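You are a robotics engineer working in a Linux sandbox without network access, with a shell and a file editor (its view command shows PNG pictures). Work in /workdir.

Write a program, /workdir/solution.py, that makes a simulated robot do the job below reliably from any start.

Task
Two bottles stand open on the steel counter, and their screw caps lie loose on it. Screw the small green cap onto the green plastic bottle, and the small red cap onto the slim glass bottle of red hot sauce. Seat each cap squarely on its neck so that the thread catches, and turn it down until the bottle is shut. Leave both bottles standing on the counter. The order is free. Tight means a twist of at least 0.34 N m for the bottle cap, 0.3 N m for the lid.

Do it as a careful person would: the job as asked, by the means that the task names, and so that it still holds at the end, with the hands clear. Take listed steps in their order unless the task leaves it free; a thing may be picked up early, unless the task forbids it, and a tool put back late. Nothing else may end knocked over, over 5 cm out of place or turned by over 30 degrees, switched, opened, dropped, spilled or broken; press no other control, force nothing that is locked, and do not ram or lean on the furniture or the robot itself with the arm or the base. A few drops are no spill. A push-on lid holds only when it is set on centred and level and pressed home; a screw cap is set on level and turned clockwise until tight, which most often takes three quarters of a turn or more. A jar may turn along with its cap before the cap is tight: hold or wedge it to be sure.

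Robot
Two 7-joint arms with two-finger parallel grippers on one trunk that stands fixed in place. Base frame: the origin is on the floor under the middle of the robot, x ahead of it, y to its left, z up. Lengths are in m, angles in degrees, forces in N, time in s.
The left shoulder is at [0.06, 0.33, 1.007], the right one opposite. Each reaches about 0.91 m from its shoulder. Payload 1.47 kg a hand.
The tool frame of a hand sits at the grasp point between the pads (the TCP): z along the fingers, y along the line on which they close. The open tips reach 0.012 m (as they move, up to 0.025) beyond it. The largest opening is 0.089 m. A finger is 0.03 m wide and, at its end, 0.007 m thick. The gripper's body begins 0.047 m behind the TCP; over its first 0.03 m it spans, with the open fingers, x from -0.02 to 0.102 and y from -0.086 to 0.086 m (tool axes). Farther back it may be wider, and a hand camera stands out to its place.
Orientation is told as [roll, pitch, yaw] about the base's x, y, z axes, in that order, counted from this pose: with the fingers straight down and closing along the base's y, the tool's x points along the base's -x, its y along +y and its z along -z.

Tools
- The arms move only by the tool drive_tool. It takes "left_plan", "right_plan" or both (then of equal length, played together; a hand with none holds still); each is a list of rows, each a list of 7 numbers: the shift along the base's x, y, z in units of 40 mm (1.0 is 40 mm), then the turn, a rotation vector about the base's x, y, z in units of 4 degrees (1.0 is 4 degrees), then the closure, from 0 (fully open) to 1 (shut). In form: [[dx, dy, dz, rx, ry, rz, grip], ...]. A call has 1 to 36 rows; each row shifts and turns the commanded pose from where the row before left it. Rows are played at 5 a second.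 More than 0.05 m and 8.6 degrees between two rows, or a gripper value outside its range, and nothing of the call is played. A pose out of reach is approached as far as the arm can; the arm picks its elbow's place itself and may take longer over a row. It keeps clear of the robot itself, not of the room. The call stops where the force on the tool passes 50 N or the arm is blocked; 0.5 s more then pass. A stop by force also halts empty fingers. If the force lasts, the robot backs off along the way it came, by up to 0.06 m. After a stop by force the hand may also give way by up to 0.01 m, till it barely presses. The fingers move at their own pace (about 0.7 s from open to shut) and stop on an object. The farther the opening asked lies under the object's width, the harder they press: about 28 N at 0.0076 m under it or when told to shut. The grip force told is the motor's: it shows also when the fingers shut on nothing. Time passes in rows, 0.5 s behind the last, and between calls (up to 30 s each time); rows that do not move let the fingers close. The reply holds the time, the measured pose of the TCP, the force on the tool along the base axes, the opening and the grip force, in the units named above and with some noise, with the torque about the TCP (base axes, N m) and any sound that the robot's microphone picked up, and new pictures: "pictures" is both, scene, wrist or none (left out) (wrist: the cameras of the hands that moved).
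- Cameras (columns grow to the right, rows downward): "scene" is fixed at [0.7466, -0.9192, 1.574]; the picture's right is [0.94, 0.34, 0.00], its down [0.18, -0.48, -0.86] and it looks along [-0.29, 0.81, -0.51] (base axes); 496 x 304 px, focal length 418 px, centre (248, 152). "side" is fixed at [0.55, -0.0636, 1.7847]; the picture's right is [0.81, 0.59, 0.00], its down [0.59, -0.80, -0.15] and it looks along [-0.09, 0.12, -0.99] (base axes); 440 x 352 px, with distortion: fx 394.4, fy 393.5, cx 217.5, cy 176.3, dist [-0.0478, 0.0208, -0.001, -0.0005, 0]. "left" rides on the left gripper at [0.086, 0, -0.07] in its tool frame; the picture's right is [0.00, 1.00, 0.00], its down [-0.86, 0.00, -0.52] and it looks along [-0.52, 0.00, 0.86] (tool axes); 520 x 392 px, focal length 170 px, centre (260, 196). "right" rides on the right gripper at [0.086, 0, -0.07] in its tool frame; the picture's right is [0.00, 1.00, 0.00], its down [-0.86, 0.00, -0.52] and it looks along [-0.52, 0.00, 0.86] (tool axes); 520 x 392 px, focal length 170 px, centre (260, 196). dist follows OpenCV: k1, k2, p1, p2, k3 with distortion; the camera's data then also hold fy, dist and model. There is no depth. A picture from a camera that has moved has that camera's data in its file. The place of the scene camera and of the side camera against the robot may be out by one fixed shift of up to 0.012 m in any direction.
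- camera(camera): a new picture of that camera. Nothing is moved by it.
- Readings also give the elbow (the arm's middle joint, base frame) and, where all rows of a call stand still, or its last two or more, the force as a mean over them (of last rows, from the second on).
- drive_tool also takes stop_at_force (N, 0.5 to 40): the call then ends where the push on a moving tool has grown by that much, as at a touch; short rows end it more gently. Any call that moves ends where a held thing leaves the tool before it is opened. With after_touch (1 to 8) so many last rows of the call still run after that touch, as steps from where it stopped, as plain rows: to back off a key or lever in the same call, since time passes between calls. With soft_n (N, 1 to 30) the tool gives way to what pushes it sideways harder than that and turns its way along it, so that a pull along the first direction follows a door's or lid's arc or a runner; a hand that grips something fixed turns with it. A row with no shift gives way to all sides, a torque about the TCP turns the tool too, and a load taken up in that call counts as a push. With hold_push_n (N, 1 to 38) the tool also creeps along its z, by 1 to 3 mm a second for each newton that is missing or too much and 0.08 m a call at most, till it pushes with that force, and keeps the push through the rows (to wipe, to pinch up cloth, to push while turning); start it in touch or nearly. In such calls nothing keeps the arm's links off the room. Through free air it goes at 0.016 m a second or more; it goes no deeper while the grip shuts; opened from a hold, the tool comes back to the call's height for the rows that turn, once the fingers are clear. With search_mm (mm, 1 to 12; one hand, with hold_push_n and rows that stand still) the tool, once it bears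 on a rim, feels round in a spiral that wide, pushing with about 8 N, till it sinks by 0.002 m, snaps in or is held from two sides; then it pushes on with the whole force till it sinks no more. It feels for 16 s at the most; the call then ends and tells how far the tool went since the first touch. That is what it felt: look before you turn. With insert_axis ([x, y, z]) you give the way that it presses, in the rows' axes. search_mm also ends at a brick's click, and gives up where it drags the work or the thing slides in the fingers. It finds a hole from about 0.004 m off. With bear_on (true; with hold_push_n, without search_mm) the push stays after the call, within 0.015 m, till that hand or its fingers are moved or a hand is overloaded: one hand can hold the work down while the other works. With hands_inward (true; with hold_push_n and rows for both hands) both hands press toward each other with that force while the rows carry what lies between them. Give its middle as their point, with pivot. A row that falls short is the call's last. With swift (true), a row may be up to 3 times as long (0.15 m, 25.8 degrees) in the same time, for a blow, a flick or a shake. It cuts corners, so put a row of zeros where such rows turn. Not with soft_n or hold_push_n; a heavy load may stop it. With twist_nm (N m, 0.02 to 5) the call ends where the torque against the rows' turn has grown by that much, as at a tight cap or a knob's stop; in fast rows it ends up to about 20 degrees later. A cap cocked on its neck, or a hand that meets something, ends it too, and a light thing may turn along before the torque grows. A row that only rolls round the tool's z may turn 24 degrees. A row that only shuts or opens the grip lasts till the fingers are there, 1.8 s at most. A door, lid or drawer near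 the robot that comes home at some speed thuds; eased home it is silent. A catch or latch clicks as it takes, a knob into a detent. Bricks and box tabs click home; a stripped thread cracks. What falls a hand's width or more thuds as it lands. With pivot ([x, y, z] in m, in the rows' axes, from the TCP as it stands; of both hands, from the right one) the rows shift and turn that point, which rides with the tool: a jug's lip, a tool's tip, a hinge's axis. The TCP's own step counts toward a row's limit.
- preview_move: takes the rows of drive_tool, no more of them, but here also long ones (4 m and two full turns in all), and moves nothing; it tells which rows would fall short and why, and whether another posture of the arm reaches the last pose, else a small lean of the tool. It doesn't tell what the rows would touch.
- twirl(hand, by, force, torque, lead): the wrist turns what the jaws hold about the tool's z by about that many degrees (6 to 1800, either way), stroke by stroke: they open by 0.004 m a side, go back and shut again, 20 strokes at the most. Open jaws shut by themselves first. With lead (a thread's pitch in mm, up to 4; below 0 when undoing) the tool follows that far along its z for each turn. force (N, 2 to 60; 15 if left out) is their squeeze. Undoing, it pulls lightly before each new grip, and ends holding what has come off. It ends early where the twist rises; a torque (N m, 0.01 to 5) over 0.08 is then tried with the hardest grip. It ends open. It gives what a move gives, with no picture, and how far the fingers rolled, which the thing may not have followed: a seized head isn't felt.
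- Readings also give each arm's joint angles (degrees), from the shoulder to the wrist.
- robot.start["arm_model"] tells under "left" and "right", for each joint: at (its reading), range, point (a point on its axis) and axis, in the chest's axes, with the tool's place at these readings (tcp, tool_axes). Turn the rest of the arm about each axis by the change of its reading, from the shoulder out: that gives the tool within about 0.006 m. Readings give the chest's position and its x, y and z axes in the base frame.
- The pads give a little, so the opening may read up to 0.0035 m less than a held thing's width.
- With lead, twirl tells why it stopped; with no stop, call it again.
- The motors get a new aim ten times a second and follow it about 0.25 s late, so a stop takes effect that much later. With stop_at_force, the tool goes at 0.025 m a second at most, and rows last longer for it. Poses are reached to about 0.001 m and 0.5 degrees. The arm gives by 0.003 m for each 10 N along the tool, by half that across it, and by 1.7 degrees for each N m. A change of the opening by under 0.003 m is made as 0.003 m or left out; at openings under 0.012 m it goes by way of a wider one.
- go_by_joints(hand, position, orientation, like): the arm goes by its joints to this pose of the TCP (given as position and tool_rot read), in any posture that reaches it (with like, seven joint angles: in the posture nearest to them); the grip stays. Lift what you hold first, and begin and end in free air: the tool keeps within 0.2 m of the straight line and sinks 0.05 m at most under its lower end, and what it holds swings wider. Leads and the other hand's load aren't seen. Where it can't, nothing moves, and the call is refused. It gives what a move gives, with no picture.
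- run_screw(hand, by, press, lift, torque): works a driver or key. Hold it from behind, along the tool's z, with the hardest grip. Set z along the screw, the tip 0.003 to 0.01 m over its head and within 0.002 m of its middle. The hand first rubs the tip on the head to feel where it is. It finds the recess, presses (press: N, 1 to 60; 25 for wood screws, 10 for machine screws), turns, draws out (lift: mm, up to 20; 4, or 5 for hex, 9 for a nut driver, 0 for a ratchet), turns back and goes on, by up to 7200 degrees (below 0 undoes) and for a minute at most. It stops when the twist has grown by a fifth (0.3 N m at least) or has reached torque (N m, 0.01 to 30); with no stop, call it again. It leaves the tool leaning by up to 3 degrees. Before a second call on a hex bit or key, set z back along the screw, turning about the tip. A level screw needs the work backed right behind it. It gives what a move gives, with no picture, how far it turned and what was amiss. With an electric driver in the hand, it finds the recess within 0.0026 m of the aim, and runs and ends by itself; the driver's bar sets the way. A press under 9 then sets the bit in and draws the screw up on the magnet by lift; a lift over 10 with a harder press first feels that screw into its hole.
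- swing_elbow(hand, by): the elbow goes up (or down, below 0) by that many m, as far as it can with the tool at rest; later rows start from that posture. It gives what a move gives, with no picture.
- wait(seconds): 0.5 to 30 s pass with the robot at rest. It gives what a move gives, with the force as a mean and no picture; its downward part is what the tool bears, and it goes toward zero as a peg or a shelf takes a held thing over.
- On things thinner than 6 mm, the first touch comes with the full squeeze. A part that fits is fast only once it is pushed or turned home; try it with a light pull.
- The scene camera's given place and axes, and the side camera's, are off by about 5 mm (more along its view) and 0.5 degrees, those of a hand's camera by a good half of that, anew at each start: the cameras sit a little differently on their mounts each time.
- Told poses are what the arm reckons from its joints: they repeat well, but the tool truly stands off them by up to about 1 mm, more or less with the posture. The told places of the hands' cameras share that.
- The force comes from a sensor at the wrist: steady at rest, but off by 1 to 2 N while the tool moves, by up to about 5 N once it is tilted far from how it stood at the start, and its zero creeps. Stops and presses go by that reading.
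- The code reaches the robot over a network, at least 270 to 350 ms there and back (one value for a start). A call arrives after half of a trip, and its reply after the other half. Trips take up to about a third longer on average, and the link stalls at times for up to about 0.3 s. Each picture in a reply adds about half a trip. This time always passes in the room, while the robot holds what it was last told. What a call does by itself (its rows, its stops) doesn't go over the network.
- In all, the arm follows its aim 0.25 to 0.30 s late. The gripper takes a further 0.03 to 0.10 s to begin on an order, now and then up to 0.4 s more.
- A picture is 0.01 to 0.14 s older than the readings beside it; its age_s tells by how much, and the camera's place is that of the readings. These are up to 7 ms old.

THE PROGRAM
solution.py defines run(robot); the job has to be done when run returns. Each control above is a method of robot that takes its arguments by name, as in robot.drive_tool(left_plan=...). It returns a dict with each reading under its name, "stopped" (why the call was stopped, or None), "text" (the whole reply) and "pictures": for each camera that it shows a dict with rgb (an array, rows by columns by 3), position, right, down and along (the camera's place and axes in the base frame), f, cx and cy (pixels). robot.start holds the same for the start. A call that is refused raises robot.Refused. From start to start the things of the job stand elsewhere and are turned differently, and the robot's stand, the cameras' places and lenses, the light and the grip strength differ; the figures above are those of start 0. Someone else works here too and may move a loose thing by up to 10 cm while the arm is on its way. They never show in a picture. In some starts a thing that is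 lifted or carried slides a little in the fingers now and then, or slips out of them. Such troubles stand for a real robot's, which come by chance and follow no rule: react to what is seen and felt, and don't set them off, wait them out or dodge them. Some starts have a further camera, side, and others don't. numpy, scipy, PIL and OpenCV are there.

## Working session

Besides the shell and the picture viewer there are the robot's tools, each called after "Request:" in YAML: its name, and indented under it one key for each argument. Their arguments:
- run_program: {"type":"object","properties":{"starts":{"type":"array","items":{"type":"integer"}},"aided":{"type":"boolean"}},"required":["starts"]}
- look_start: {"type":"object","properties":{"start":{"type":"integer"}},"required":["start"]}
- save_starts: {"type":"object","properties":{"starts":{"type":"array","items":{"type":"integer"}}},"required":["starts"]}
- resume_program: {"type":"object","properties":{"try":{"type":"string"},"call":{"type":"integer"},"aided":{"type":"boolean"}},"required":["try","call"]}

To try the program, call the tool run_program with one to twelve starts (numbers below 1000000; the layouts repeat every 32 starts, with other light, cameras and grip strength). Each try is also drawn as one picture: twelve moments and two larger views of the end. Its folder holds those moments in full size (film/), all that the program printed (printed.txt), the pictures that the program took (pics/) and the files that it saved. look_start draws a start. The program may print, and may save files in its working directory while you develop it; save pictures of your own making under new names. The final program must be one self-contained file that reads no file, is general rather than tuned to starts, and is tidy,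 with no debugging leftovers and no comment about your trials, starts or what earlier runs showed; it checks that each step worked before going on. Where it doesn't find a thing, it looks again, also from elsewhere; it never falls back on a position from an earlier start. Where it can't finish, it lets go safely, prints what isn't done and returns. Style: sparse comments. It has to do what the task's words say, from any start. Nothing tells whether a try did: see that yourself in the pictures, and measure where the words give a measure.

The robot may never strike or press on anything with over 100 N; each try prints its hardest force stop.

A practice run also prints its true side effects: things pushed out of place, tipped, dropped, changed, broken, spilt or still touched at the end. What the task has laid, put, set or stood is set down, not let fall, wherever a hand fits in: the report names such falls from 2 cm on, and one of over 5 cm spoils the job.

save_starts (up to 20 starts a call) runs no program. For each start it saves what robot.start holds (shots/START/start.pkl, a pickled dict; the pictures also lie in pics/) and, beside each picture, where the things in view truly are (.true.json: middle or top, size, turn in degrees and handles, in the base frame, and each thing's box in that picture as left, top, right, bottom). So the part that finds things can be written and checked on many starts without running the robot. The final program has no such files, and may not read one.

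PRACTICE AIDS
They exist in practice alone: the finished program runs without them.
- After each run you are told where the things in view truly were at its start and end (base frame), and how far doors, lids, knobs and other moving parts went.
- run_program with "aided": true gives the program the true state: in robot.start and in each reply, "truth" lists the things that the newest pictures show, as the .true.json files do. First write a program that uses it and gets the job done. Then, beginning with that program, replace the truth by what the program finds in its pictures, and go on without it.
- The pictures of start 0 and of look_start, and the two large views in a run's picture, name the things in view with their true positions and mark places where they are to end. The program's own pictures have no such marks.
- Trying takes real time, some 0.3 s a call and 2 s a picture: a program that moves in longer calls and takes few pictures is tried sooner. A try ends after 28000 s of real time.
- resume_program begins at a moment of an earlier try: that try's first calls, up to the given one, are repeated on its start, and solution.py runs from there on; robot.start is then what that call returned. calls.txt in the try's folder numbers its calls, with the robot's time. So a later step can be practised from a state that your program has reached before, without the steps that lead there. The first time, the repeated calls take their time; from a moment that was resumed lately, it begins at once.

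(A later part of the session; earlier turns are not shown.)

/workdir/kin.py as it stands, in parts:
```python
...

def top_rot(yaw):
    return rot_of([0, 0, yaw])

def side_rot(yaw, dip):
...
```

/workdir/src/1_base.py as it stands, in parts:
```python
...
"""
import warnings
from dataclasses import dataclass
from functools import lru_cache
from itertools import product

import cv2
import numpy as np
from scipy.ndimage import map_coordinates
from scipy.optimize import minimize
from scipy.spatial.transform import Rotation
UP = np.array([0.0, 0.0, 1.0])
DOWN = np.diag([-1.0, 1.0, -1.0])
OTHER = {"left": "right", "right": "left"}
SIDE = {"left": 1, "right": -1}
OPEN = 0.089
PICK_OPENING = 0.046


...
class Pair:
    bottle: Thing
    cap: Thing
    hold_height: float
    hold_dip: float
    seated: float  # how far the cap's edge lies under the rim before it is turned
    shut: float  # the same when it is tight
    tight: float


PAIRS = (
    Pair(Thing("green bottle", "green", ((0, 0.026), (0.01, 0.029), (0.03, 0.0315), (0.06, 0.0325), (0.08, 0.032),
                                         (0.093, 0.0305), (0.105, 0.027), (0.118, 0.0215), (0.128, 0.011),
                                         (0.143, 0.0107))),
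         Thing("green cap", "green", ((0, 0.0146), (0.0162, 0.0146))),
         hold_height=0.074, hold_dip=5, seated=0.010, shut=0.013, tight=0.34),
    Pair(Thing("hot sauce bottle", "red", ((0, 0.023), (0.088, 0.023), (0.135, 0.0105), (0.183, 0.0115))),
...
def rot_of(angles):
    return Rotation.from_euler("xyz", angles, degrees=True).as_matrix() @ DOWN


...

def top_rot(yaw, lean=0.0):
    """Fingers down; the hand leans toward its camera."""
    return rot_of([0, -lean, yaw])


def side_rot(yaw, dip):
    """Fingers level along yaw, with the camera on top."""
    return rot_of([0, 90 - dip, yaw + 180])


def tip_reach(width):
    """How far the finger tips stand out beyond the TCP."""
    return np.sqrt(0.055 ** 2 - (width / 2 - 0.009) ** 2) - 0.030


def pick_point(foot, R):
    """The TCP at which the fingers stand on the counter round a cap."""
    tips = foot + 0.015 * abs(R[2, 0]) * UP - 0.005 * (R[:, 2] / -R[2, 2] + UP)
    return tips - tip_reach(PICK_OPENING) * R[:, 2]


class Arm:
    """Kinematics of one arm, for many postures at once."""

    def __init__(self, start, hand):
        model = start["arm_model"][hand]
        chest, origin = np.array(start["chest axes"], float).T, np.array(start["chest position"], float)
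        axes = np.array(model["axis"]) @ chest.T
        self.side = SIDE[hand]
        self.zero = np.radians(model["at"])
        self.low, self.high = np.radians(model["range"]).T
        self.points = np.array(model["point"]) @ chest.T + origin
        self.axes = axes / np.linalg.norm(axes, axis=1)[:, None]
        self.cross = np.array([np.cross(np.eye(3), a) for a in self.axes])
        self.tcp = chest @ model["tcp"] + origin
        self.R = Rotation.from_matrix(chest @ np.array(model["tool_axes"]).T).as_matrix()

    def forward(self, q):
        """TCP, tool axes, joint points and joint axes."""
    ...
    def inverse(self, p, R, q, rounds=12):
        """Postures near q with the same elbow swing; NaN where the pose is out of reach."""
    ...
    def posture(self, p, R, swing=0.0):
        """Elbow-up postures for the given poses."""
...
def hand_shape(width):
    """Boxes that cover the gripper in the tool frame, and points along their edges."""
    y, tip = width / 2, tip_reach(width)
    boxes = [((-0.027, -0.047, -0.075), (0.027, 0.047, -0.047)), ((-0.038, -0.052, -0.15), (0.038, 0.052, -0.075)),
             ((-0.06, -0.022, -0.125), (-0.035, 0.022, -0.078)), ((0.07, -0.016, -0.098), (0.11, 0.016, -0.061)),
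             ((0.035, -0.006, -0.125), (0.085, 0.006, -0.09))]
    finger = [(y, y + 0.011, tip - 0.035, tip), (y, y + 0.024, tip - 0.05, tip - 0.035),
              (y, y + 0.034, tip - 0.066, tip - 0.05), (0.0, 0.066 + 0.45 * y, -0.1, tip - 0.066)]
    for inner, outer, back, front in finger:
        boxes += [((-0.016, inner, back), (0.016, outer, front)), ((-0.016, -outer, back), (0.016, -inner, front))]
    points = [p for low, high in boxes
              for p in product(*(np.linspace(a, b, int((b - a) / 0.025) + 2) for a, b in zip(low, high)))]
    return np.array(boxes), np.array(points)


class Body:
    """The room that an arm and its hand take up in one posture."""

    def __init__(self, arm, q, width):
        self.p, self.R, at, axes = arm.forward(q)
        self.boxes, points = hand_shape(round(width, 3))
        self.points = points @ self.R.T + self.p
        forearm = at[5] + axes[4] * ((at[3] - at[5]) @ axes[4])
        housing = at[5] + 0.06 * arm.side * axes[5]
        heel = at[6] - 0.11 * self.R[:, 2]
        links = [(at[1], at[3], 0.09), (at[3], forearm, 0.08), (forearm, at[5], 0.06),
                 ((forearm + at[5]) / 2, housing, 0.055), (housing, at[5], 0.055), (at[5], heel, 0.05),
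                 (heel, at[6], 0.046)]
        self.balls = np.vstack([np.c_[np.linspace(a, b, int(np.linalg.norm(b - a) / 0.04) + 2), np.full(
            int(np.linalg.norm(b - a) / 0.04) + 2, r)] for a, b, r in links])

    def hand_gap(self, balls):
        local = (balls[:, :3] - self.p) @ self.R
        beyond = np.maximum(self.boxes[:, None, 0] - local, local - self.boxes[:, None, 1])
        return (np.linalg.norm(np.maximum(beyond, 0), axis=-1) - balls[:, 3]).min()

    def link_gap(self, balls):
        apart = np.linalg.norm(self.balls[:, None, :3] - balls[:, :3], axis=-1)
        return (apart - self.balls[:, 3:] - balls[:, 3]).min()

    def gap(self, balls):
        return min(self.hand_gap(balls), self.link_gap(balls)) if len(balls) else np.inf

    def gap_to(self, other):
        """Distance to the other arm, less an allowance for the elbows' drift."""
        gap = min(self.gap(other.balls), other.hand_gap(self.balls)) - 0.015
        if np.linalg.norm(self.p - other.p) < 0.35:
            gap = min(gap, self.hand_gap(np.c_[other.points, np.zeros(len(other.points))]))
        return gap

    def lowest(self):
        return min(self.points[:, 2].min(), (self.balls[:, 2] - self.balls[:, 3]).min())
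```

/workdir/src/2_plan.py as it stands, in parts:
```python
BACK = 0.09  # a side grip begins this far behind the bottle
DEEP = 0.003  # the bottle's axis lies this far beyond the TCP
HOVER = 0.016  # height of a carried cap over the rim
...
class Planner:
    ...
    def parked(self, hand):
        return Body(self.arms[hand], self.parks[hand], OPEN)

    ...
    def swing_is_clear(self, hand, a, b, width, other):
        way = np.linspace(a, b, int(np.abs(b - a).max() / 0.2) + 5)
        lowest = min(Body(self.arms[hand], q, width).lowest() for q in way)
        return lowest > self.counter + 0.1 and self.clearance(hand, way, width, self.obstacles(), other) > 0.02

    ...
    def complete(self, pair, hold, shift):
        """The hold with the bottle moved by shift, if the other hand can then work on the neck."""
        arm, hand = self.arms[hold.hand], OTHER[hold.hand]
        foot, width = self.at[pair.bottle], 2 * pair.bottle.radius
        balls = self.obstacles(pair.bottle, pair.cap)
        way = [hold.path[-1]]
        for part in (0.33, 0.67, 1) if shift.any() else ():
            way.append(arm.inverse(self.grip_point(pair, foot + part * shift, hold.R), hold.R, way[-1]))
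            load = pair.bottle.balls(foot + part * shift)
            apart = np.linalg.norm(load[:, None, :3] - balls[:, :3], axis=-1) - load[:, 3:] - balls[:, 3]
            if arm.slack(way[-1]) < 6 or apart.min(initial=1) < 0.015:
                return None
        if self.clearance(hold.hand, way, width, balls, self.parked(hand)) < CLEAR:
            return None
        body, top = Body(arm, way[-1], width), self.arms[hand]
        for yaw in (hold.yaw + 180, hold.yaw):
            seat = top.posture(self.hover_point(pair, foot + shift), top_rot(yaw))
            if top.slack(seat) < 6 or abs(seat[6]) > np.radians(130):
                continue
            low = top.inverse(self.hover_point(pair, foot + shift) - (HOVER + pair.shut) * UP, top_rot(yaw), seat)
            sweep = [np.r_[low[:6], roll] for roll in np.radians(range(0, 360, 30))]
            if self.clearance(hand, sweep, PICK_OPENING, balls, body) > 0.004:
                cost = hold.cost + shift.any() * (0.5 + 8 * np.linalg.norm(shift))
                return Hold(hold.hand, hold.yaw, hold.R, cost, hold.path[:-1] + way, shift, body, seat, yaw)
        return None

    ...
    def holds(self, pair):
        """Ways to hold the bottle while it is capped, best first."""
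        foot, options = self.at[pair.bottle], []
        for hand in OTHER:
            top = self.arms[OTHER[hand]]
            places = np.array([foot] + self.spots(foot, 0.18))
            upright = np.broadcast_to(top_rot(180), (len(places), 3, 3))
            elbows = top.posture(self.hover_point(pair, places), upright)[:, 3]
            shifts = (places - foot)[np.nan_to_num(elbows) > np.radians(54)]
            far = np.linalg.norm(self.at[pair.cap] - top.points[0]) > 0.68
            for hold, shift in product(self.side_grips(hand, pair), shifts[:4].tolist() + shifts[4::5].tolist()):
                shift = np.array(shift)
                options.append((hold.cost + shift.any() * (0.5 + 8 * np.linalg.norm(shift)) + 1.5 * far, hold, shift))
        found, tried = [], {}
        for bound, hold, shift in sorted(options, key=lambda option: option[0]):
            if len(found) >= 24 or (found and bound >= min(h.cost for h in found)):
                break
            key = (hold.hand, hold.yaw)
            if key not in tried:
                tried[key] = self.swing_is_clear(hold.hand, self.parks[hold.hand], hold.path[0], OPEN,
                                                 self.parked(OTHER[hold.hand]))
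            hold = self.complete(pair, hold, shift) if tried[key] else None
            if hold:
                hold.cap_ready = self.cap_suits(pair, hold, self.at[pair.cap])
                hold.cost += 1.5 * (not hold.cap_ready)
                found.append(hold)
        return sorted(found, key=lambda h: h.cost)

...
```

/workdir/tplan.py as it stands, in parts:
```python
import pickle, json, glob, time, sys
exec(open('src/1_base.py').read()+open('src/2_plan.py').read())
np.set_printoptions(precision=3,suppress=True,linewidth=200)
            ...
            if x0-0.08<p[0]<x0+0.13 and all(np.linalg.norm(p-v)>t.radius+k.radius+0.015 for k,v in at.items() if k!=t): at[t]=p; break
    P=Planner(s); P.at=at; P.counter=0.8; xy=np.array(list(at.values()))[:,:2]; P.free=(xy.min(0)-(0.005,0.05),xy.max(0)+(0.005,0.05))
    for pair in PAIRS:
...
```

View /workdir/v/a.png

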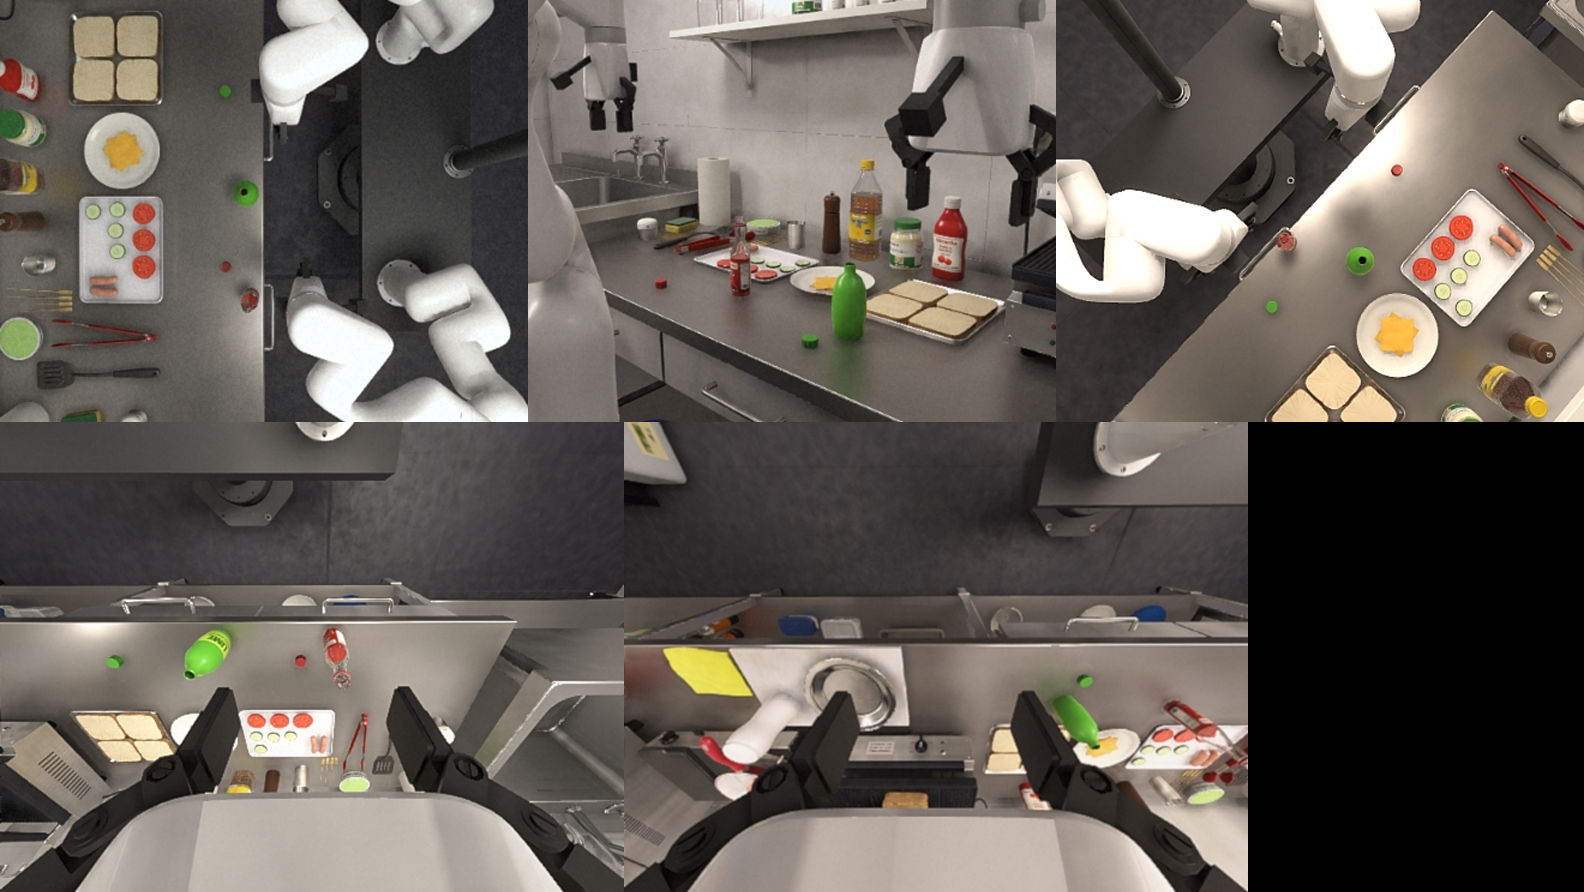

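```bash
cd /workdir && export OMP_NUM_THREADS=1 && python - <<'E'
s=open('src/1_base.py').read()
s=s.replace("""((0.07, -0.016, -0.098), (0.11, 0.016, -0.061)),
             ((0.035, -0.006, -0.125), (0.085, 0.006, -0.09))]""","""((0.07, -0.016, -0.08), (0.103, 0.016, -0.06)),
             ((0.075, -0.016, -0.1), (0.113, 0.016, -0.072)), ((0.035, -0.006, -0.125), (0.085, 0.006, -0.09))]""")
s=s.replace("hold_height=0.074, hold_dip=5","hold_height=0.071, hold_dip=4")
open('src/1_base.py','w').write(s)
s=open('src/2_plan.py').read()
s=s.replace("DEEP = 0.003","DEEP = 0.004")
s=s.replace("""            if len(found) >= 24 or (found and bound >= min(h.cost for h in found)):
                break
            key = (hold.hand, hold.yaw)
            if key not in tried:
                tried[key] = self.swing_is_clear(hold.hand, self.parks[hold.hand], hold.path[0], OPEN,
                                                 self.parked(OTHER[hold.hand]))
            hold = self.complete(pair, hold, shift) if tried[key] else None
            if hold:
""","""            if found and bound >= min(h.cost for h in found):
                break
            key = (hold.hand, hold.yaw)
            if key not in tries:
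                tries[key] = 2 * self.swing_is_clear(hold.hand, self.parks[hold.hand], hold.path[0], OPEN,
                                                     self.parked(OTHER[hold.hand]))
            hold = self.complete(pair, hold, shift) if tries[key] else None
            if hold:
                tries[key] -= 1
""").replace("found, tried = [], {}","found, tries = [], {}")
s=s.replace("> 0.004:\n                cost","> 0.002:\n                cost")
open('src/2_plan.py','w').write(s)
s=open('tplan.py').read()
s=s.replace("P.free=(xy.min(0)-(0.005,0.05),xy.max(0)+(0.005,0.05))","P.free=(xy.min(0)-(0.005,0.12),xy.max(0)+(0.005,0.12))")
open('tplan.py','w').write(s)
E
(python tplan.py 0 16 > /tmp/a.txt &  python tplan.py 16 32 > /tmp/b.txt; wait); cat /tmp/a.txt /tmp/b.txt | cut -c1-200
```

```text
0 g 1 left yaw 5.0 shift [0. 0.] cost 0.01 q [  57   37    0  111 -112   73  151] seat 180.0 pick c0.6 h 0.984 spin 50 0.4s
0 r 24 right yaw 0.0 shift [0. 0.] cost 1.50 q [  57   46    0   93 -115   67  144] seat 180.0 RELOC left lean 14.0 h 0.83 by [0.02 0.08] 1.4s
1 g 1 left yaw 25.0 shift [0. 0.] cost 0.07 q [ 56  37   0 112 -96  82 149] seat 180.0 pick c0.0 h 0.984 spin 25 0.5s
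1 r 1 right yaw 0.0 shift [0. 0.] cost 0.00 q [  68   35    0  113 -107   76  149] seat 180.0 pick c0.6 h 1.024 spin -30 0.3s
2 g 1 left yaw 5.0 shift [0. 0.] cost 0.01 q [  65   37    0  112 -105   77  150] seat 180.0 pick c0.4 h 0.984 spin 35 0.3s
2 r 23 right yaw 5.0 shift [0. 0.] cost 1.55 q [  69   36    0  111 -111   73  149] seat 180.0 RELOC left lean 14.0 h 0.83 by [0.   0.06] 1.4s
3 g 1 left yaw -55.0 shift [0. 0.] cost 0.71 q [  69   35  -45  134  154   79 -150] seat 180.0 pick c0.0 h 0.984 spin 20 0.5s
3 r 1 right yaw -65.0 shift [0. 0.] cost 0.20 q [ 66  40   0 104 -54 110 151] seat 180.0 pick c0.0 h 1.044 spin -35 0.5s
4 g 1 right yaw -5.0 shift [0. 0.] cost 1.51 q [  60   53    0   84 -106   70  139] seat 180.0 RELOC NONE!!! 0.5s
4 r 1 right yaw -15.0 shift [0. 0.] cost 0.04 q [ 66  31   0 120 -96  83 151] seat 180.0 pick c0.3 h 1.024 spin 0 0.4s
5 g 1 left yaw 5.0 shift [0. 0.] cost 0.01 q [  60   36    0  113 -110   74  152] seat 180.0 pick c0.4 h 0.984 spin 35 0.4s
5 r 24 right yaw 0.0 shift [0. 0.] cost 1.50 q [  53   48    0   89 -117   64  143] seat 180.0 RELOC left lean 0.0 h 0.83 by [0.   0.08] 1.5s
6 g 1 left yaw -50.0 shift [0. 0.] cost 0.69 q [  71   35  -45  135  161   75 -151] seat 180.0 pick c0.0 h 0.984 spin 25 0.5s
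6 r 1 right yaw -35.0 shift [0. 0.] cost 0.15 q [ 84  28 -15 126 -72  88 153] seat 180.0 pick c0.0 h 1.024 spin -35 0.4s
7 g 14 left yaw -15.0 shift [0. 0.] cost 1.54 q [  64   46    0   96 -122   63  148] seat 180.0 RELOC right lean 24.0 h 0.83 by [ 0.   -0.18] 0.9s
7 r 1 right yaw -25.0 shift [-0.    0.02] cost 0.73 q [  51   30    0  122 -101   81  153] seat 180.0 pick c0.0 h 1.024 spin -25 0.4s
8 g 2 left yaw 50.0 shift [0. 0.] cost 0.38 q [ 57  51   0  88 -74  98 140] seat 180.0 pick c0.8 h 1.029 spin 20 0.5s
8 r 6 right yaw -30.0 shift [0. 0.] cost 2.42 q [ 66  55   0  78 -84  92 133] seat 180.0 RELOC left lean 0.0 h 0.83 by [0.   0.08] 0.7s
9 g 1 left yaw 15.0 shift [0. 0.] cost 0.04 q [  54   37    0  112 -106   76  151] seat 180.0 pick c0.8 h 0.984 spin 60 0.4s
9 r 1 right yaw 0.0 shift [0. 0.] cost 0.00 q [  68   33    0  117 -108   77  151] seat 180.0 pick c0.0 h 1.024 spin -15 0.4s
10 g 20 left yaw -15.0 shift [0. 0.] cost 1.59 q [  66   40    0  106 -122   66  152] seat 180.0 RELOC right lean 24.0 h 0.83 by [ 0.02 -0.04] 1.2s
10 r 1 right yaw -15.0 shift [-0.    0.02] cost 0.70 q [  48   33    0  117 -112   74  152] seat 180.0 pick c0.0 h 1.024 spin -60 0.5s
11 g 12 left yaw -25.0 shift [0. 0.] cost 1.76 q [  39   64   15   64 -149   43  143] seat 180.0 RELOC right lean 14.0 h 0.83 by [ 0.  -0.1] 0.8s
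11 r 1 right yaw -15.0 shift [0. 0.] cost 0.04 q [  51   33    0  117 -110   75  152] seat 180.0 pick c0.0 h 1.024 spin -15 0.4s
12 g 1 left yaw 45.0 shift [0. 0.] cost 0.14 q [ 61  35   0 116 -74  94 152] seat 180.0 pick c0.0 h 0.984 spin 30 0.4s
12 r 9 right yaw 35.0 shift [0. 0.] cost 1.65 q [  56   52   15   84 -142   55  144] seat 180.0 RELOC left lean 14.0 h 0.83 by [ 0.   -0.04] 0.7s
13 g 18 left yaw -20.0 shift [0. 0.] cost 1.60 q [  67   45    0   98 -124   62  150] seat 180.0 RELOC right lean 14.0 h 0.83 by [0.02 0.02] 1.1s
13 r 30 right yaw 0.0 shift [0. 0.] cost 1.50 q [  59   59    0   70 -108   65  133] seat 180.0 RELOC left lean 14.0 h 0.83 by [0.  0.1] 1.6s
14 g 3 left yaw 40.0 shift [-0.02 -0.02] cost 0.88 q [ 49  31   0 123 -89  86 154] seat 180.0 pick c0.0 h 0.984 spin 25 1.0s
14 r 11 right yaw 35.0 shift [0. 0.] cost 1.65 q [  54   50   15   88 -144   55  146] seat 180.0 RELOC left lean 24.0 h 0.83 by [0.   0.18] 0.8s
15 g 1 left yaw 10.0 shift [0. 0.] cost 0.03 q [ 68  35   0 116 -98  81 151] seat 180.0 pick c0.0 h 0.984 spin 25 0.4s
15 r 0 NO PLAN!!! {'green bottle': array([ 0.474, -0.078]), 'hot sauce bottle': array([ 0.594, -0.087]), 'red cap': array([0.48, 0.18]), 'green cap': array([ 0.48, -0.28])} 0.3s
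16 g 22 left yaw -30.0 shift [0. 0.] cost 1.64 q [  45   62   15   68 -148   45  143] seat 180.0 RELOC right lean 14.0 h 0.83 by [ 0.   -0.12] 1.0s
16 r 1 right yaw -10.0 shift [-0.    0.02] cost 0.69 q [  47   35    0  112 -117   70  151] seat 180.0 pick c0.8 h 1.024 spin -70 0.4s
17 g 1 left yaw 15.0 shift [0. 0.] cost 0.04 q [ 64  33   0 119 -98  82 153] seat 180.0 pick c0.1 h 0.984 spin 15 0.4s
17 r 19 right yaw 20.0 shift [0. 0.] cost 1.56 q [  68   40    0  104 -124   64  151] seat 180.0 RELOC left lean 14.0 h 0.83 by [0.   0.08] 1.0s
18 g 1 left yaw 0.0 shift [0. 0.] cost 0.00 q [  58   41    0  105 -115   70  150] seat 180.0 pick c0.3 h 0.984 spin 45 0.4s
18 r 24 right yaw 10.0 shift [0. 0.] cost 1.53 q [  62   49    0   87 -117   63  142] seat 180.0 RELOC left lean 24.0 h 0.83 by [ 0.   -0.12] 1.4s
19 g 1 left yaw 45.0 shift [0. 0.] cost 0.14 q [ 62  34   0 117 -73  95 153] seat 180.0 pick c0.0 h 1.029 spin 30 0.5s
19 r 1 left yaw -75.0 shift [-0.   -0.02] cost 2.72 q [ -17   16    0  145   87   88 -161] seat 180.0 RELOC left lean 14.0 h 1.04 by [ 0.   -0.32] 0.5s
20 g 1 left yaw 15.0 shift [0. 0.] cost 0.04 q [ 69  34   0 119 -93  84 152] seat 180.0 pick c0.0 h 0.984 spin 30 0.4s
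20 r 0 NO PLAN!!! {'green bottle': array([ 0.462, -0.046]), 'hot sauce bottle': array([ 0.556, -0.031]), 'green cap': array([ 0.53, -0.23]), 'red cap': array([0.53, 0.23])} 0.3s
21 g 7 left yaw -15.0 shift [0. 0.] cost 0.09 q [  37   48   15   95 -142   60  148] seat 180.0 pick c0.9 h 0.984 spin 60 0.6s
21 r 4 right yaw -10.0 shift [-0.06 -0.  ] cost 1.02 q [  43   37    0  110 -121   68  152] seat 180.0 pick c0.0 h 1.024 spin -25 0.6s
22 g 1 left yaw 20.0 shift [0. 0.] cost 0.06 q [  51   36    0  115 -105   77  151] seat 180.0 pick c0.0 h 1.029 spin 65 0.5s
22 r 1 right yaw 10.0 shift [0. 0.] cost 0.03 q [  73   34    0  115 -112   74  151] seat 180.0 pick c0.6 h 1.024 spin -20 0.4s
23 g 1 left yaw 20.0 shift [0. 0.] cost 0.07 q [ 61  32   0 121 -96  83 153] seat 180.0 pick c0.0 h 0.984 spin 20 0.5s
23 r 16 right yaw 10.0 shift [0. 0.] cost 1.53 q [  62   51    0   84 -117   62  141] seat 180.0 RELOC NONE!!! 1.0s
24 g 1 left yaw 35.0 shift [0. 0.] cost 0.10 q [ 55  32   0 120 -88  86 153] seat 180.0 pick c0.0 h 0.984 spin 20 0.4s
24 r 13 right yaw 20.0 shift [0. 0.] cost 1.56 q [  59   59    0   70 -126   50  141] seat 180.0 RELOC NONE!!! 0.5s
25 g 1 left yaw 15.0 shift [-0.02 -0.  ] cost 0.71 q [  46   37    0  112 -113   72  152] seat 180.0 pick c0.0 h 0.984 spin 15 0.5s
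25 r 21 right yaw 0.0 shift [0. 0.] cost 1.50 q [  56   51    0   85 -113   65  140] seat 180.0 RELOC left lean 14.0 h 0.83 by [0.  0.1] 1.3s
26 g 1 left yaw 0.0 shift [0. 0.] cost 0.03 q [  68   34    0  118 -107   76  153] seat 180.0 pick c0.6 h 0.984 spin 30 0.3s
26 r 1 right yaw -10.0 shift [0. 0.] cost 0.03 q [  59   31    0  119 -107   77  152] seat 180.0 pick c0.0 h 1.024 spin -25 0.4s
27 g 22 left yaw -20.0 shift [0. 0.] cost 1.56 q [  58   60    0   70 -126   50  141] seat 180.0 RELOC right lean 14.0 h 0.83 by [0.06 0.06] 0.9s
27 r 1 right yaw -15.0 shift [0. 0.] cost 0.06 q [  50   32    0  119 -111   75  153] seat 180.0 pick c0.0 h 1.024 spin -15 0.5s
28 g 1 left yaw 5.0 shift [0. 0.] cost 0.01 q [  64   36    0  114 -106   76  151] seat 180.0 pick c0.1 h 0.984 spin 50 0.3s
28 r 26 right yaw 0.0 shift [0. 0.] cost 1.50 q [  58   44    0   98 -115   68  145] seat 180.0 RELOC left lean 14.0 h 0.83 by [0.   0.08] 1.4s
29 g 1 left yaw 55.0 shift [0. 0.] cost 1.10 q [ 53  55   0  80 -74 100 137] seat 180.0 pick c0.3 h 1.029 spin 70 0.4s
29 r 1 right yaw -5.0 shift [0. 0.] cost 0.01 q [  68   32    0  118 -104   79  151] seat 180.0 pick c0.8 h 1.024 spin -35 0.3s
30 g 13 left yaw -20.0 shift [0. 0.] cost 1.56 q [  63   56    0   77 -124   54  143] seat 180.0 RELOC NONE!!! 0.7s
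30 r 1 right yaw -30.0 shift [0. 0.] cost 0.09 q [ 60  29   0 124 -88  88 153] seat 180.0 pick c0.0 h 1.024 spin -30 0.4s
31 g 6 left yaw 35.0 shift [0. 0.] cost 0.37 q [ 52  37   0 112 -90  85 149] seat 180.0 pick c0.4 h 1.029 spin 80 0.7s
31 r 1 right yaw 10.0 shift [0. 0.] cost 0.05 q [  69   33    0  116 -115   72  152] seat 180.0 pick c0.3 h 1.024 spin -35 0.4s
```

```bash
cd /workdir && export OMP_NUM_THREADS=1 && cp src/2_plan.py /tmp/2_plan_v1.py && cat > src/2_plan.py <<'E'


@dataclass
class Pick:
    """How a hand stands round a cap, and how it carries the cap to the neck."""
    hand: str
    yaw: float
    bodies: list  # from the counter up into free air
    height: float = 0.0
    spin: float = 0.0


@dataclass
class Hold:
    """A side grip on a bottle, the place it takes the bottle to, and the other hand's part."""
    pair: Pair
    hand: str
    yaw: float
    R: np.ndarray
    cost: float
    way: np.ndarray  # postures from the grip back and up into free air
    place: np.ndarray = None
    body: Body = None
    pick: Pick = None


class Planner:
    """Chooses grips and ways that keep clear of the things and of the other arm."""

    def __init__(self, start):
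        self.arms = {hand: Arm(start, hand) for hand in OTHER}
        self.parked = {hand: Body(arm, arm.posture(np.array([0.30, 0.60 * arm.side, 1.15]), top_rot(-60 * arm.side)), OPEN)
                       for hand, arm in self.arms.items()}
        self.at = {}
        self.free = None

    def obstacles(self, *but):
        return np.vstack([np.empty((0, 4))] + [t.balls(foot) for t, foot in self.at.items() if t not in but])

    def clearance(self, hand, postures, width, balls, other=None):
        arm = self.arms[hand]
        if arm.slack(np.array(postures)).min() < 3:
            return -1.0
        return min(Body(arm, q, width).gap(balls, other or self.parked[OTHER[hand]]) for q in postures)

    def swing_is_clear(self, hand, q, balls, other=None):
        """Whether the arm can go by its joints between its park and this posture."""
        park = self.parked[hand].q
        way = [Body(self.arms[hand], q, OPEN) for q in np.linspace(park, q, int(np.abs(q - park).max() / 0.2) + 5)]
        return all(b.lowest() > COUNTER + 0.1 and b.gap(balls, other or self.parked[OTHER[hand]]) > 0.015 for b in way)

    def places(self, bottle):
        """The bottle's own place, then vacant ones in the stretch of counter that the things span."""
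        foot, steps = self.at[bottle], np.arange(-0.3, 0.31, 0.025)
        places = foot + np.array([(x, y, 0) for x in steps for y in steps])
        places = places[((places[:, :2] > self.free[0]) & (places[:, :2] < self.free[1])).all(1)]
        room = np.min([norm(places - p, axis=1) for t, p in self.at.items() if t != bottle], axis=0)
        return np.vstack([foot, places[(room > 0.11) & (norm(places - foot, axis=1) > 0.01)]])

    def way_out(self, hand, point, R, q):
        way = [q]
        for back, up in ((BACK / 2, 0), (BACK, 0), (BACK, RISE / 3), (BACK, 2 * RISE / 3), (BACK, RISE)):
            way.append(self.arms[hand].inverse(point - back * R[..., 2] + up * UP, R, way[-1]))
        return np.array(way)

    def side_grips(self, hand, pair):
        """The best posture for each direction from which the hand can take the bottle."""
        arm, balls = self.arms[hand], self.obstacles(pair.bottle)
        yaws, swings = np.meshgrid(np.arange(-85.0, 86, 5), np.arange(-45.0, 46, 15), indexing="ij")
        R = np.array([side_rot(yaw, pair.hold_dip) for yaw in yaws.flat])
        point = pair.grip_point(self.at[pair.bottle], R)
        ways = self.way_out(hand, point, R, arm.posture(point, R, swings.ravel()))
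        slack = arm.slack(ways).min(0).reshape(yaws.shape)
        costs = 0.04 * np.maximum(0, 22 - slack) + 0.003 * np.abs(swings) + 0.003 * np.abs(yaws)
        holds = []
        for i in np.ravel_multi_index((range(len(yaws)), costs.argmin(1)), yaws.shape):
            if slack.flat[i] < 6 or Body(arm, ways[0, i], OPEN).lowest() < COUNTER + CLEAR:
                continue
            gap = self.clearance(hand, ways[:, i], OPEN, balls)
            if gap > CLEAR and self.swing_is_clear(hand, ways[-1, i], self.obstacles()):
                holds.append(Hold(pair, hand, yaws.flat[i], R[i], costs.flat[i] + 40 * max(0, 0.03 - gap), ways[:, i]))
        return holds

    def slide(self, hold, place):
        """The hold with the bottle taken straight to place, if nothing is in the way there or out."""
        pair, arm = hold.pair, self.arms[hold.hand]
        foot, balls, way = self.at[pair.bottle], self.obstacles(pair.bottle), hold.way[:1]
        if norm(place - foot) > 0.005:
            feet = np.linspace(foot, place, int(norm(place - foot) / 0.025) + 2)
            gaps = [apart(pair.bottle.balls(f), balls) for f in feet]
            if min(gaps[1:]) < min(0.015, gaps[0]):
                return None
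            way = arm.inverse(pair.grip_point(feet, hold.R), hold.R, np.tile(way, (len(feet), 1)))
            if self.clearance(hold.hand, way, 2 * pair.bottle.radius, balls) < CLEAR:
                return None
            out = self.way_out(hold.hand, pair.grip_point(place, hold.R), hold.R, way[-1])
            if self.clearance(hold.hand, out, OPEN, balls) < CLEAR:
                return None
            if not self.swing_is_clear(hold.hand, out[-1], np.vstack([balls, pair.bottle.balls(place)])):
                return None
        return replace(hold, place=place, body=Body(arm, way[-1], 2 * pair.bottle.radius))

    def picks(self, hand, foot, balls):
        """Ways to stand round a cap from above."""
        arm, yaws = self.arms[hand], np.arange(-180.0, 180, 15)
        R = np.array([top_rot(yaw) for yaw in yaws])
        way = [arm.posture(pick_point(foot), R)]
        for up in np.linspace(0, ABOVE, 5)[1:]:
            way.append(arm.inverse(pick_point(foot) + up * UP, R, way[-1]))
        way = np.array(way)
        fit = (arm.slack(way).min(0) > 3) & (np.abs(way[0, :, 6]) < np.radians(155))
        picks = [Pick(hand, yaws[i], [Body(arm, q, PICK_OPENING) for q in way[:, i]]) for i in np.flatnonzero(fit)]
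        return [pick for pick in picks if min(b.gap(balls) for b in pick.bodies) > CLEAR]

    def seat(self, hold):
        """The other hand's posture over the neck, facing the holder's camera, with room to twirl."""
        pair, hand = hold.pair, OTHER[hold.hand]
        arm, point = self.arms[hand], pair.hover_point(hold.place)
        for R in (top_rot(hold.yaw + 180), top_rot(hold.yaw)):
            q = arm.posture(point, R)
            if arm.slack(q) > 6 and abs(q[6]) < np.radians(130):
                low = arm.inverse(point - (HOVER + pair.shut) * UP, R, q)
                sweep = [np.r_[low[:6], roll] for roll in np.radians(range(-165, 180, 30))]
                if self.clearance(hand, sweep, TWIRL_OPENING, self.obstacles(pair.bottle, pair.cap), hold.body) > 0.002:
                    return q
        return None

    def fetch(self, hold, picks):
        """The pick, with the lowest carry, that best brings the cap over the held bottle."""
        pair, arm = hold.pair, self.arms[OTHER[hold.hand]]
        balls = np.vstack([self.obstacles(pair.bottle, pair.cap), pair.bottle.balls(hold.place)])
        gaps = [p.bodies[0].gap(balls, hold.body) for p in picks]
        seat = self.seat(hold) if max(gaps) > CLEAR else None
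        if seat is None:
            return None
        costs = [40 * max(0, 0.03 - gap) + 0.15 * abs(p.bodies[0].q[6] - seat[6]) for p, gap in zip(picks, gaps)]
        for i in [i for i in np.argsort(costs) if gaps[i] > CLEAR][:6]:
            pick, end = picks[i], pair.hover_point(hold.place)
            start = pick.bodies[0]
            if min(b.gap(balls, hold.body) for b in pick.bodies) < CLEAR:
                continue
            if not self.swing_is_clear(pick.hand, pick.bodies[-1].q, balls, hold.body):
                continue
            spin = arm.side * (seat[6] - seat[0] - start.q[6] + start.q[0])
            parts = np.linspace(0, 1, int(norm(end - start.p) / 0.03 + abs(spin) / 0.4) + 3)[:, None]
            R = Rotation.from_rotvec(parts * spin * UP).as_matrix() @ start.R
            for height in end[2] + np.array([0, 0.02, 0.045, 0.07]):
                line = at_height(start.p + parts * (end - start.p), height)
                way = arm.inverse(line, R, start.q + parts * (seat - start.q))
                if self.clearance(pick.hand, way, 2 * pair.cap.radius, balls, hold.body) > CLEAR:
                    return replace(hold, pick=replace(pick, height=height, spin=np.degrees(spin)), cost=hold.cost + costs[i])
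        return None

    def capping(self, pair, tries=500):
        """The cheapest way to hold the bottle and bring its cap."""
        foot, cap, options = self.at[pair.bottle], self.at[pair.cap], []
        places = self.places(pair.bottle)
        places = places[norm(places - cap, axis=1) > 0.11]
        for hand in OTHER:
            picks = self.picks(OTHER[hand], cap, self.obstacles(pair.bottle, pair.cap))
            if not picks or not len(places):
                continue
            elbows = self.arms[OTHER[hand]].posture(pair.hover_point(places), np.tile(DOWN, (len(places), 1, 1)))[:, 3]
            for hold, place in product(self.side_grips(hand, pair), places[np.nan_to_num(elbows) > np.radians(53)]):
                far = norm(place - foot)
                options.append((hold.cost + 0.4 * (far > 0) + 5 * far, hold, place, picks))
        best = None
        for cost, hold, place, picks in sorted(options, key=lambda option: option[0])[:tries]:
            if best and best.cost < cost + 0.25:
                break
            hold = self.slide(replace(hold, cost=cost), place)
            hold = hold and self.fetch(hold, picks)
            if hold and (not best or hold.cost < best.cost):
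                best = hold
        return best

    def clearing(self, pair):
        """A move of either bottle after which this pair can be capped."""
        options = []
        for moved in (p for p in PAIRS if p.bottle in self.at):
            holds = sorted((h for hand in OTHER for h in self.side_grips(hand, moved)), key=lambda h: h.cost)
            others = [p for t, p in self.at.items() if t != moved.bottle]
            for place in self.places(moved.bottle)[1:] if holds else ():
                room = min(0.25, *(norm(place - p) for p in others))
                options.append((0.3 * norm(place - self.at[moved.bottle]) - room, holds, place))
        tried = []
        for _, holds, place in sorted(options, key=lambda option: option[0]):
            if any(h is holds and norm(place - p) < 0.06 for h, p in tried):
                continue
            move = next(filter(None, (self.slide(hold, place) for hold in holds)), None)
            if move:
                tried.append((holds, place))
                ahead = copy(self)
                ahead.at = {**self.at, move.pair.bottle: place}
                if ahead.capping(pair, tries=150):
                    return move
        return None

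    def next_step(self, pairs):
        holds = [hold for hold in map(self.capping, pairs) if hold]
        if holds:
            return min(holds, key=lambda hold: hold.cost)
        return next(filter(None, map(self.clearing, pairs)), None)
E
python - <<'E'
s=open('src/1_base.py').read()
s=s.replace("import warnings\nfrom dataclasses import dataclass\n","import warnings\nfrom contextlib import contextmanager\nfrom copy import copy\nfrom dataclasses import dataclass, replace\n")
s=s.replace("import numpy as np\n","import numpy as np\nfrom numpy.linalg import norm\n").replace("np.linalg.norm(","norm(")
s=s.replace("""OPEN = 0.089
PICK_OPENING = 0.046
""","""COUNTER = 0.80
OPEN = 0.089
PICK_OPENING = 0.046
TWIRL_OPENING = 0.040
BACK = 0.09  # a side grip begins this far behind the bottle
RISE = 0.19  # and this much higher
DEEP = 0.004  # a held bottle's axis lies this far beyond the TCP
ABOVE = 0.23  # a pick begins this far over the cap
SKIRT = 0.003  # a held cap stands out this far below the finger tips
HOVER = 0.016  # height of a carried cap over the rim
CLEAR = 0.008
""")
s=s.replace("""    tight: float

""","""    tight: float

    def grip_point(self, foot, R):
        return foot + self.hold_height * UP - DEEP * R[..., 2] * (1, 1, 0)

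    def hover_point(self, foot):
        return foot + (self.bottle.height + HOVER + SKIRT + tip_reach(2 * self.cap.radius)) * UP

""",1)
s=s.replace('''def top_rot(yaw, lean=0.0):
    """Fingers down; the hand leans toward its camera."""
    return rot_of([0, -lean, yaw])
''','''def top_rot(yaw):
    return rot_of([0, 0, yaw])
''')
a=s.index("def pick_point"); b=s.index("class Arm")
s=s[:a]+'''def pick_point(foot):
    """The TCP at which the fingers stand on the counter round a cap."""
    return foot + tip_reach(PICK_OPENING) * UP


def at_height(p, z):
    return p * (1, 1, 0) + z * UP


def apart(a, b):
    """The gap between two sets of spheres."""
    return (norm(a[:, None, :3] - b[:, :3], axis=-1) - a[:, 3:] - b[:, 3]).min(initial=1.0)


'''+s[b:]
a=s.index("class Body")
s=s[:a]+'''class Body:
    """The room that an arm and its hand take up in one posture."""

    def __init__(self, arm, q, width):
        self.q = q
        self.p, self.R, at, axes = arm.forward(q)
        self.boxes, points = hand_shape(round(width, 3))
        self.points = np.c_[points @ self.R.T + self.p, np.zeros(len(points))]
        forearm = at[5] + axes[4] * ((at[3] - at[5]) @ axes[4])
        housing = at[5] + 0.06 * arm.side * axes[5]
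        heel = at[6] - 0.11 * self.R[:, 2]
        links = [(at[1], at[3], 0.09, 9), (at[3], forearm, 0.08, 3), (forearm, at[5], 0.06, 10),
                 ((forearm + at[5]) / 2, housing, 0.055, 6), (housing, at[5], 0.055, 3), (at[5], heel, 0.05, 3),
                 (heel, at[6], 0.046, 4)]
        self.balls = np.vstack([np.linspace((*a, r), (*b, r), count) for a, b, r, count in links])

    def hand_gap(self, balls):
        local = (balls[:, :3] - self.p) @ self.R
        beyond = np.maximum(self.boxes[:, None, 0] - local, local - self.boxes[:, None, 1])
        return (norm(np.maximum(beyond, 0), axis=-1) - balls[:, 3]).min(initial=1.0)

    def gap(self, balls, other=None):
        """Distance to the spheres and to the other arm, whose elbow may drift a little."""
        gap = min(self.hand_gap(balls), apart(self.balls, balls))
        if other:
            gap = min(gap, min(self.gap(other.balls), other.hand_gap(self.balls)) - 0.015)
            if norm(self.p - other.p) < 0.35:
                gap = min(gap, self.hand_gap(other.points))
        return gap

    def lowest(self):
        return min(self.points[:, 2].min(), (self.balls[:, 2] - self.balls[:, 3]).min())
'''
open('src/1_base.py','w').write(s)
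E
cat > tplan.py <<'E'
import pickle, json, glob, time, sys
exec(open('src/1_base.py').read()+open('src/2_plan.py').read())
np.set_printoptions(precision=3,suppress=True,linewidth=200)
NM={'lime juice bottle':PAIRS[0].bottle,'bottle cap':PAIRS[0].cap,'hot sauce bottle':PAIRS[1].bottle,'lid':PAIRS[1].cap}
def load(i):
    s=pickle.load(open(f'shots/{i}/start.pkl','rb')); at={}
    for f in glob.glob(f'shots/{i}/pics/*.true.json'):
        for t in json.load(open(f))['things']:
            if t['name'] in NM: at[NM[t['name']]]=np.r_[t['centre'][:2],0.8]
    if PAIRS[0].cap not in at: at[PAIRS[0].cap]=at[PAIRS[1].cap]-(0,0.46,0)
    return s,at
if __name__=='__main__':
  rng=np.random.default_rng(int(sys.argv[3]) if len(sys.argv)>3 else 0)
  for i in range(int(sys.argv[1]),int(sys.argv[2])):
    s,at=load(i)
    xy=np.array(list(at.values()))[:,:2]
    if len(sys.argv)>3:
        x0=at[PAIRS[1].cap][0]
        while True:
            t=list(at)[rng.integers(4)]; a=rng.uniform(0,6.28); p=at[t]+rng.uniform(0.04,0.1)*np.array([np.cos(a),np.sin(a),0])
            if x0-0.08<p[0]<x0+0.13 and all(np.linalg.norm(p-v)>t.radius+k.radius+0.015 for k,v in at.items() if k!=t): at[t]=p; break
        xy=np.vstack([xy,p[:2]])
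    P=Planner(s); P.at=dict(at); P.free=(xy.min(0)-(0.005,0.12),xy.max(0)+(0.005,0.12))
    todo=list(PAIRS); msg=''; t=time.time()
    while todo:
        h=P.next_step(todo)
        if not h: msg+=' NO PLAN!!! '+str({k.name:v[:2] for k,v in P.at.items()}); break
        sh=(h.place-P.at[h.pair.bottle])[:2]*100
        msg+=f' | {h.pair.cap.colour[0]} {h.hand[0]} y{h.yaw:.0f} c{h.cost:.1f}'+(f' sh{sh.round().astype(int)}' if sh.any() else '')
        if h.pick:
            msg+=f' h{h.pick.height:.2f} sp{h.pick.spin:.0f}'; todo.remove(h.pair); del P.at[h.pair.cap]
        else: msg+=' CLEARING'
        P.at[h.pair.bottle]=h.place
    print(i,msg,f'{time.time()-t:.1f}s',flush=True)
E
(python tplan.py 0 16 > /tmp/a.txt 2>&1 &  python tplan.py 16 32 > /tmp/b.txt 2>&1; wait); cat /tmp/a.txt /tmp/b.txt | cut -c1-260
```

```text
0  | g l y-5 c0.3 h0.99 sp25 | r r y10 c1.0 sh[-2 -7] h1.03 sp-35 3.4s
1  | g l y20 c0.1 h0.99 sp20 | r r y0 c0.6 sh[ 0 -2] h1.03 sp-30 0.8s
2  | g l y0 c0.3 h0.99 sp45 | r r y5 c0.7 sh[ 0 -5] h1.03 sp-25 1.0s
3  | r r y-55 c0.2 h1.03 sp-40 | g l y-85 c0.3 h0.99 sp20 0.9s
4  | r r y-15 c0.4 h1.03 sp0 | g l y-75 c1.1 sh[-10  -2] h1.03 sp30 1.0s
5  | g l y0 c0.3 h0.99 sp15 | r r y10 c0.9 sh[ 0 -7] h1.03 sp-50 4.0s
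6  | r r y-40 c0.1 h1.03 sp-40 | g l y-85 c0.3 h0.99 sp20 0.9s
7  | r r y-25 c0.6 sh[0 3] h1.03 sp-25 | g l y-20 c1.0 sh[ 0 -5] h0.99 sp-50 2.2s
8  | g l y45 c0.6 h1.03 sp30 | g r y85 c0.3 sh[  0 -17] CLEARING | r r y10 c0.9 sh[ 0 -2] h1.03 sp-80 3.1s
9  | r r y0 c0.0 h1.03 sp-15 | g l y5 c0.6 h0.99 sp50 1.2s
10  | r r y-15 c0.6 sh[-2  0] h1.03 sp-15 | g l y-10 c0.7 sh[0 5] h0.99 sp20 0.9s
11  | r r y-15 c0.1 h1.03 sp-15 | g l y-30 c1.8 sh[-10  10] h0.99 sp15 2.0s
12  | g l y45 c0.1 h0.99 sp30 | r r y35 c1.7 sh[0 5] h1.03 sp20 1.8s
13  | r r y75 c0.9 sh[ 0 -5] h1.03 sp-15 | g l y-25 c1.0 sh[ 0 -7] h0.99 sp-40 2.3s
14  | g l y45 c0.7 sh[-2 -2] h1.03 sp30 | r r y40 c1.9 sh[ 0 10] h1.03 sp25 2.5s
15  | g l y10 c0.0 h0.99 sp25 | g r y-40 c0.1 sh[  0 -22] CLEARING | r r y-25 c0.7 sh[-2  3] h1.03 sp-25 3.3s
16  | r r y-10 c0.8 sh[-2  0] h1.03 sp-55 | r l y15 c0.0 sh[3 5] CLEARING | g l y-70 c1.6 sh[-5 15] h0.99 sp20 3.5s
17  | g l y15 c0.1 h0.99 sp15 | r r y20 c0.9 sh[ 0 -7] h1.03 sp-25 0.9s
18  | g l y-5 c0.2 h0.99 sp25 | r r y20 c1.9 sh[-2 10] h1.03 sp35 2.9s
19  | g l y45 c0.1 h1.03 sp30 | g r y85 c0.4 sh[  0 -15] CLEARING | r r y10 c0.7 sh[ 0 -5] h1.03 sp-20 2.3s
20  | g l y15 c0.1 h0.99 sp30 | g r y-35 c0.1 sh[  0 -22] CLEARING | r r y-20 c0.1 h1.03 sp-20 2.1s
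21  | g l y-20 c0.9 sh[0 3] h0.99 sp55 | r r y-10 c0.8 sh[-7  0] h1.03 sp-10 3.3s
22  | g l y20 c0.2 h1.03 sp35 | r r y10 c0.6 h1.03 sp-20 1.2s
23  | g l y20 c0.1 h0.99 sp20 | g r y-20 c0.1 sh[ 0 -2] CLEARING | r r y15 c2.2 sh[ -7 -15] h1.03 sp-45 5.3s
24  | g l y35 c0.1 h0.99 sp20 NO PLAN!!! {'green bottle': array([0.525, 0.093]), 'hot sauce bottle': array([0.584, 0.307]), 'red cap': array([0.53, 0.28])} 5.0s
25  | g l y15 c0.6 sh[-2  0] h0.99 sp15 | g r y-10 c0.0 sh[  0 -10] CLEARING | r r y10 c1.2 sh[ -5 -10] h1.03 sp-20 5.1s
26  | r r y-10 c0.0 h1.03 sp-25 | g l y-15 c0.5 h0.99 sp30 1.1s
27  | r r y-15 c0.1 h1.03 sp-15 | g r y65 c0.2 sh[ 0 -2] CLEARING | g l y-25 c2.5 sh[-5 -5] h0.99 sp-85 7.2s
28  | g l y5 c0.2 h0.99 sp50 | r r y5 c1.0 sh[-2 -7] h1.03 sp-25 3.6s
29  | r r y-5 c0.9 sh[  0 -10] h1.03 sp-20 | g l y-80 c0.3 h0.99 sp25 0.9s
30  | r r y-30 c0.1 h1.03 sp-30 | g l y-35 c1.6 sh[ -5 -10] h0.99 sp-50 2.5s
31  | r r y10 c0.4 h1.03 sp-35 | g l y25 c0.7 h1.01 sp10 1.9s
```

```bash
cd /workdir && export OMP_NUM_THREADS=1 && python - <<'E'
s=open('src/2_plan.py').read()
s=s.replace("""            gaps = [apart(pair.bottle.balls(f), balls) for f in feet]
            if min(gaps[1:]) < min(0.015, gaps[0]):
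""","""            gaps = [apart(pair.bottle.balls(f), balls) for f in feet]
            if min(gaps[1:]) < min(CLEAR, gaps[0]):
""")
open('src/2_plan.py','w').write(s)
E
python tplan.py 24 25;  (for k in 1 2; do python tplan.py 0 32 $k; done > /tmp/a.txt 2>&1 &  for k in 3 4; do python tplan.py 0 32 $k; done > /tmp/b.txt 2>&1; wait); cat /tmp/a.txt /tmp/b.txt | grep -c CLEARING;  cat /tmp/a.txt /tmp/b.txt | grep 'NO PLAN' | cut -c1-300
```

```text
24  | g l y35 c0.1 h0.99 sp20 | g r y-5 c0.0 sh[ 0 -7] CLEARING | r r y10 c2.7 sh[ -2 -15] h1.03 sp-20 3.1s
25
12  | g l y45 c0.1 h0.99 sp30 NO PLAN!!! {'green bottle': array([0.474, 0.09 ]), 'hot sauce bottle': array([0.465, 0.357]), 'red cap': array([0.478, 0.273])} 17.1s
23  | g l y20 c0.1 h0.99 sp20 NO PLAN!!! {'green bottle': array([0.506, 0.009]), 'hot sauce bottle': array([0.577, 0.341]), 'red cap': array([0.48, 0.23])} 45.2s
24  | g l y35 c0.1 h0.99 sp20 NO PLAN!!! {'green bottle': array([0.525, 0.093]), 'hot sauce bottle': array([0.564, 0.374]), 'red cap': array([0.53, 0.28])} 8.7s
```

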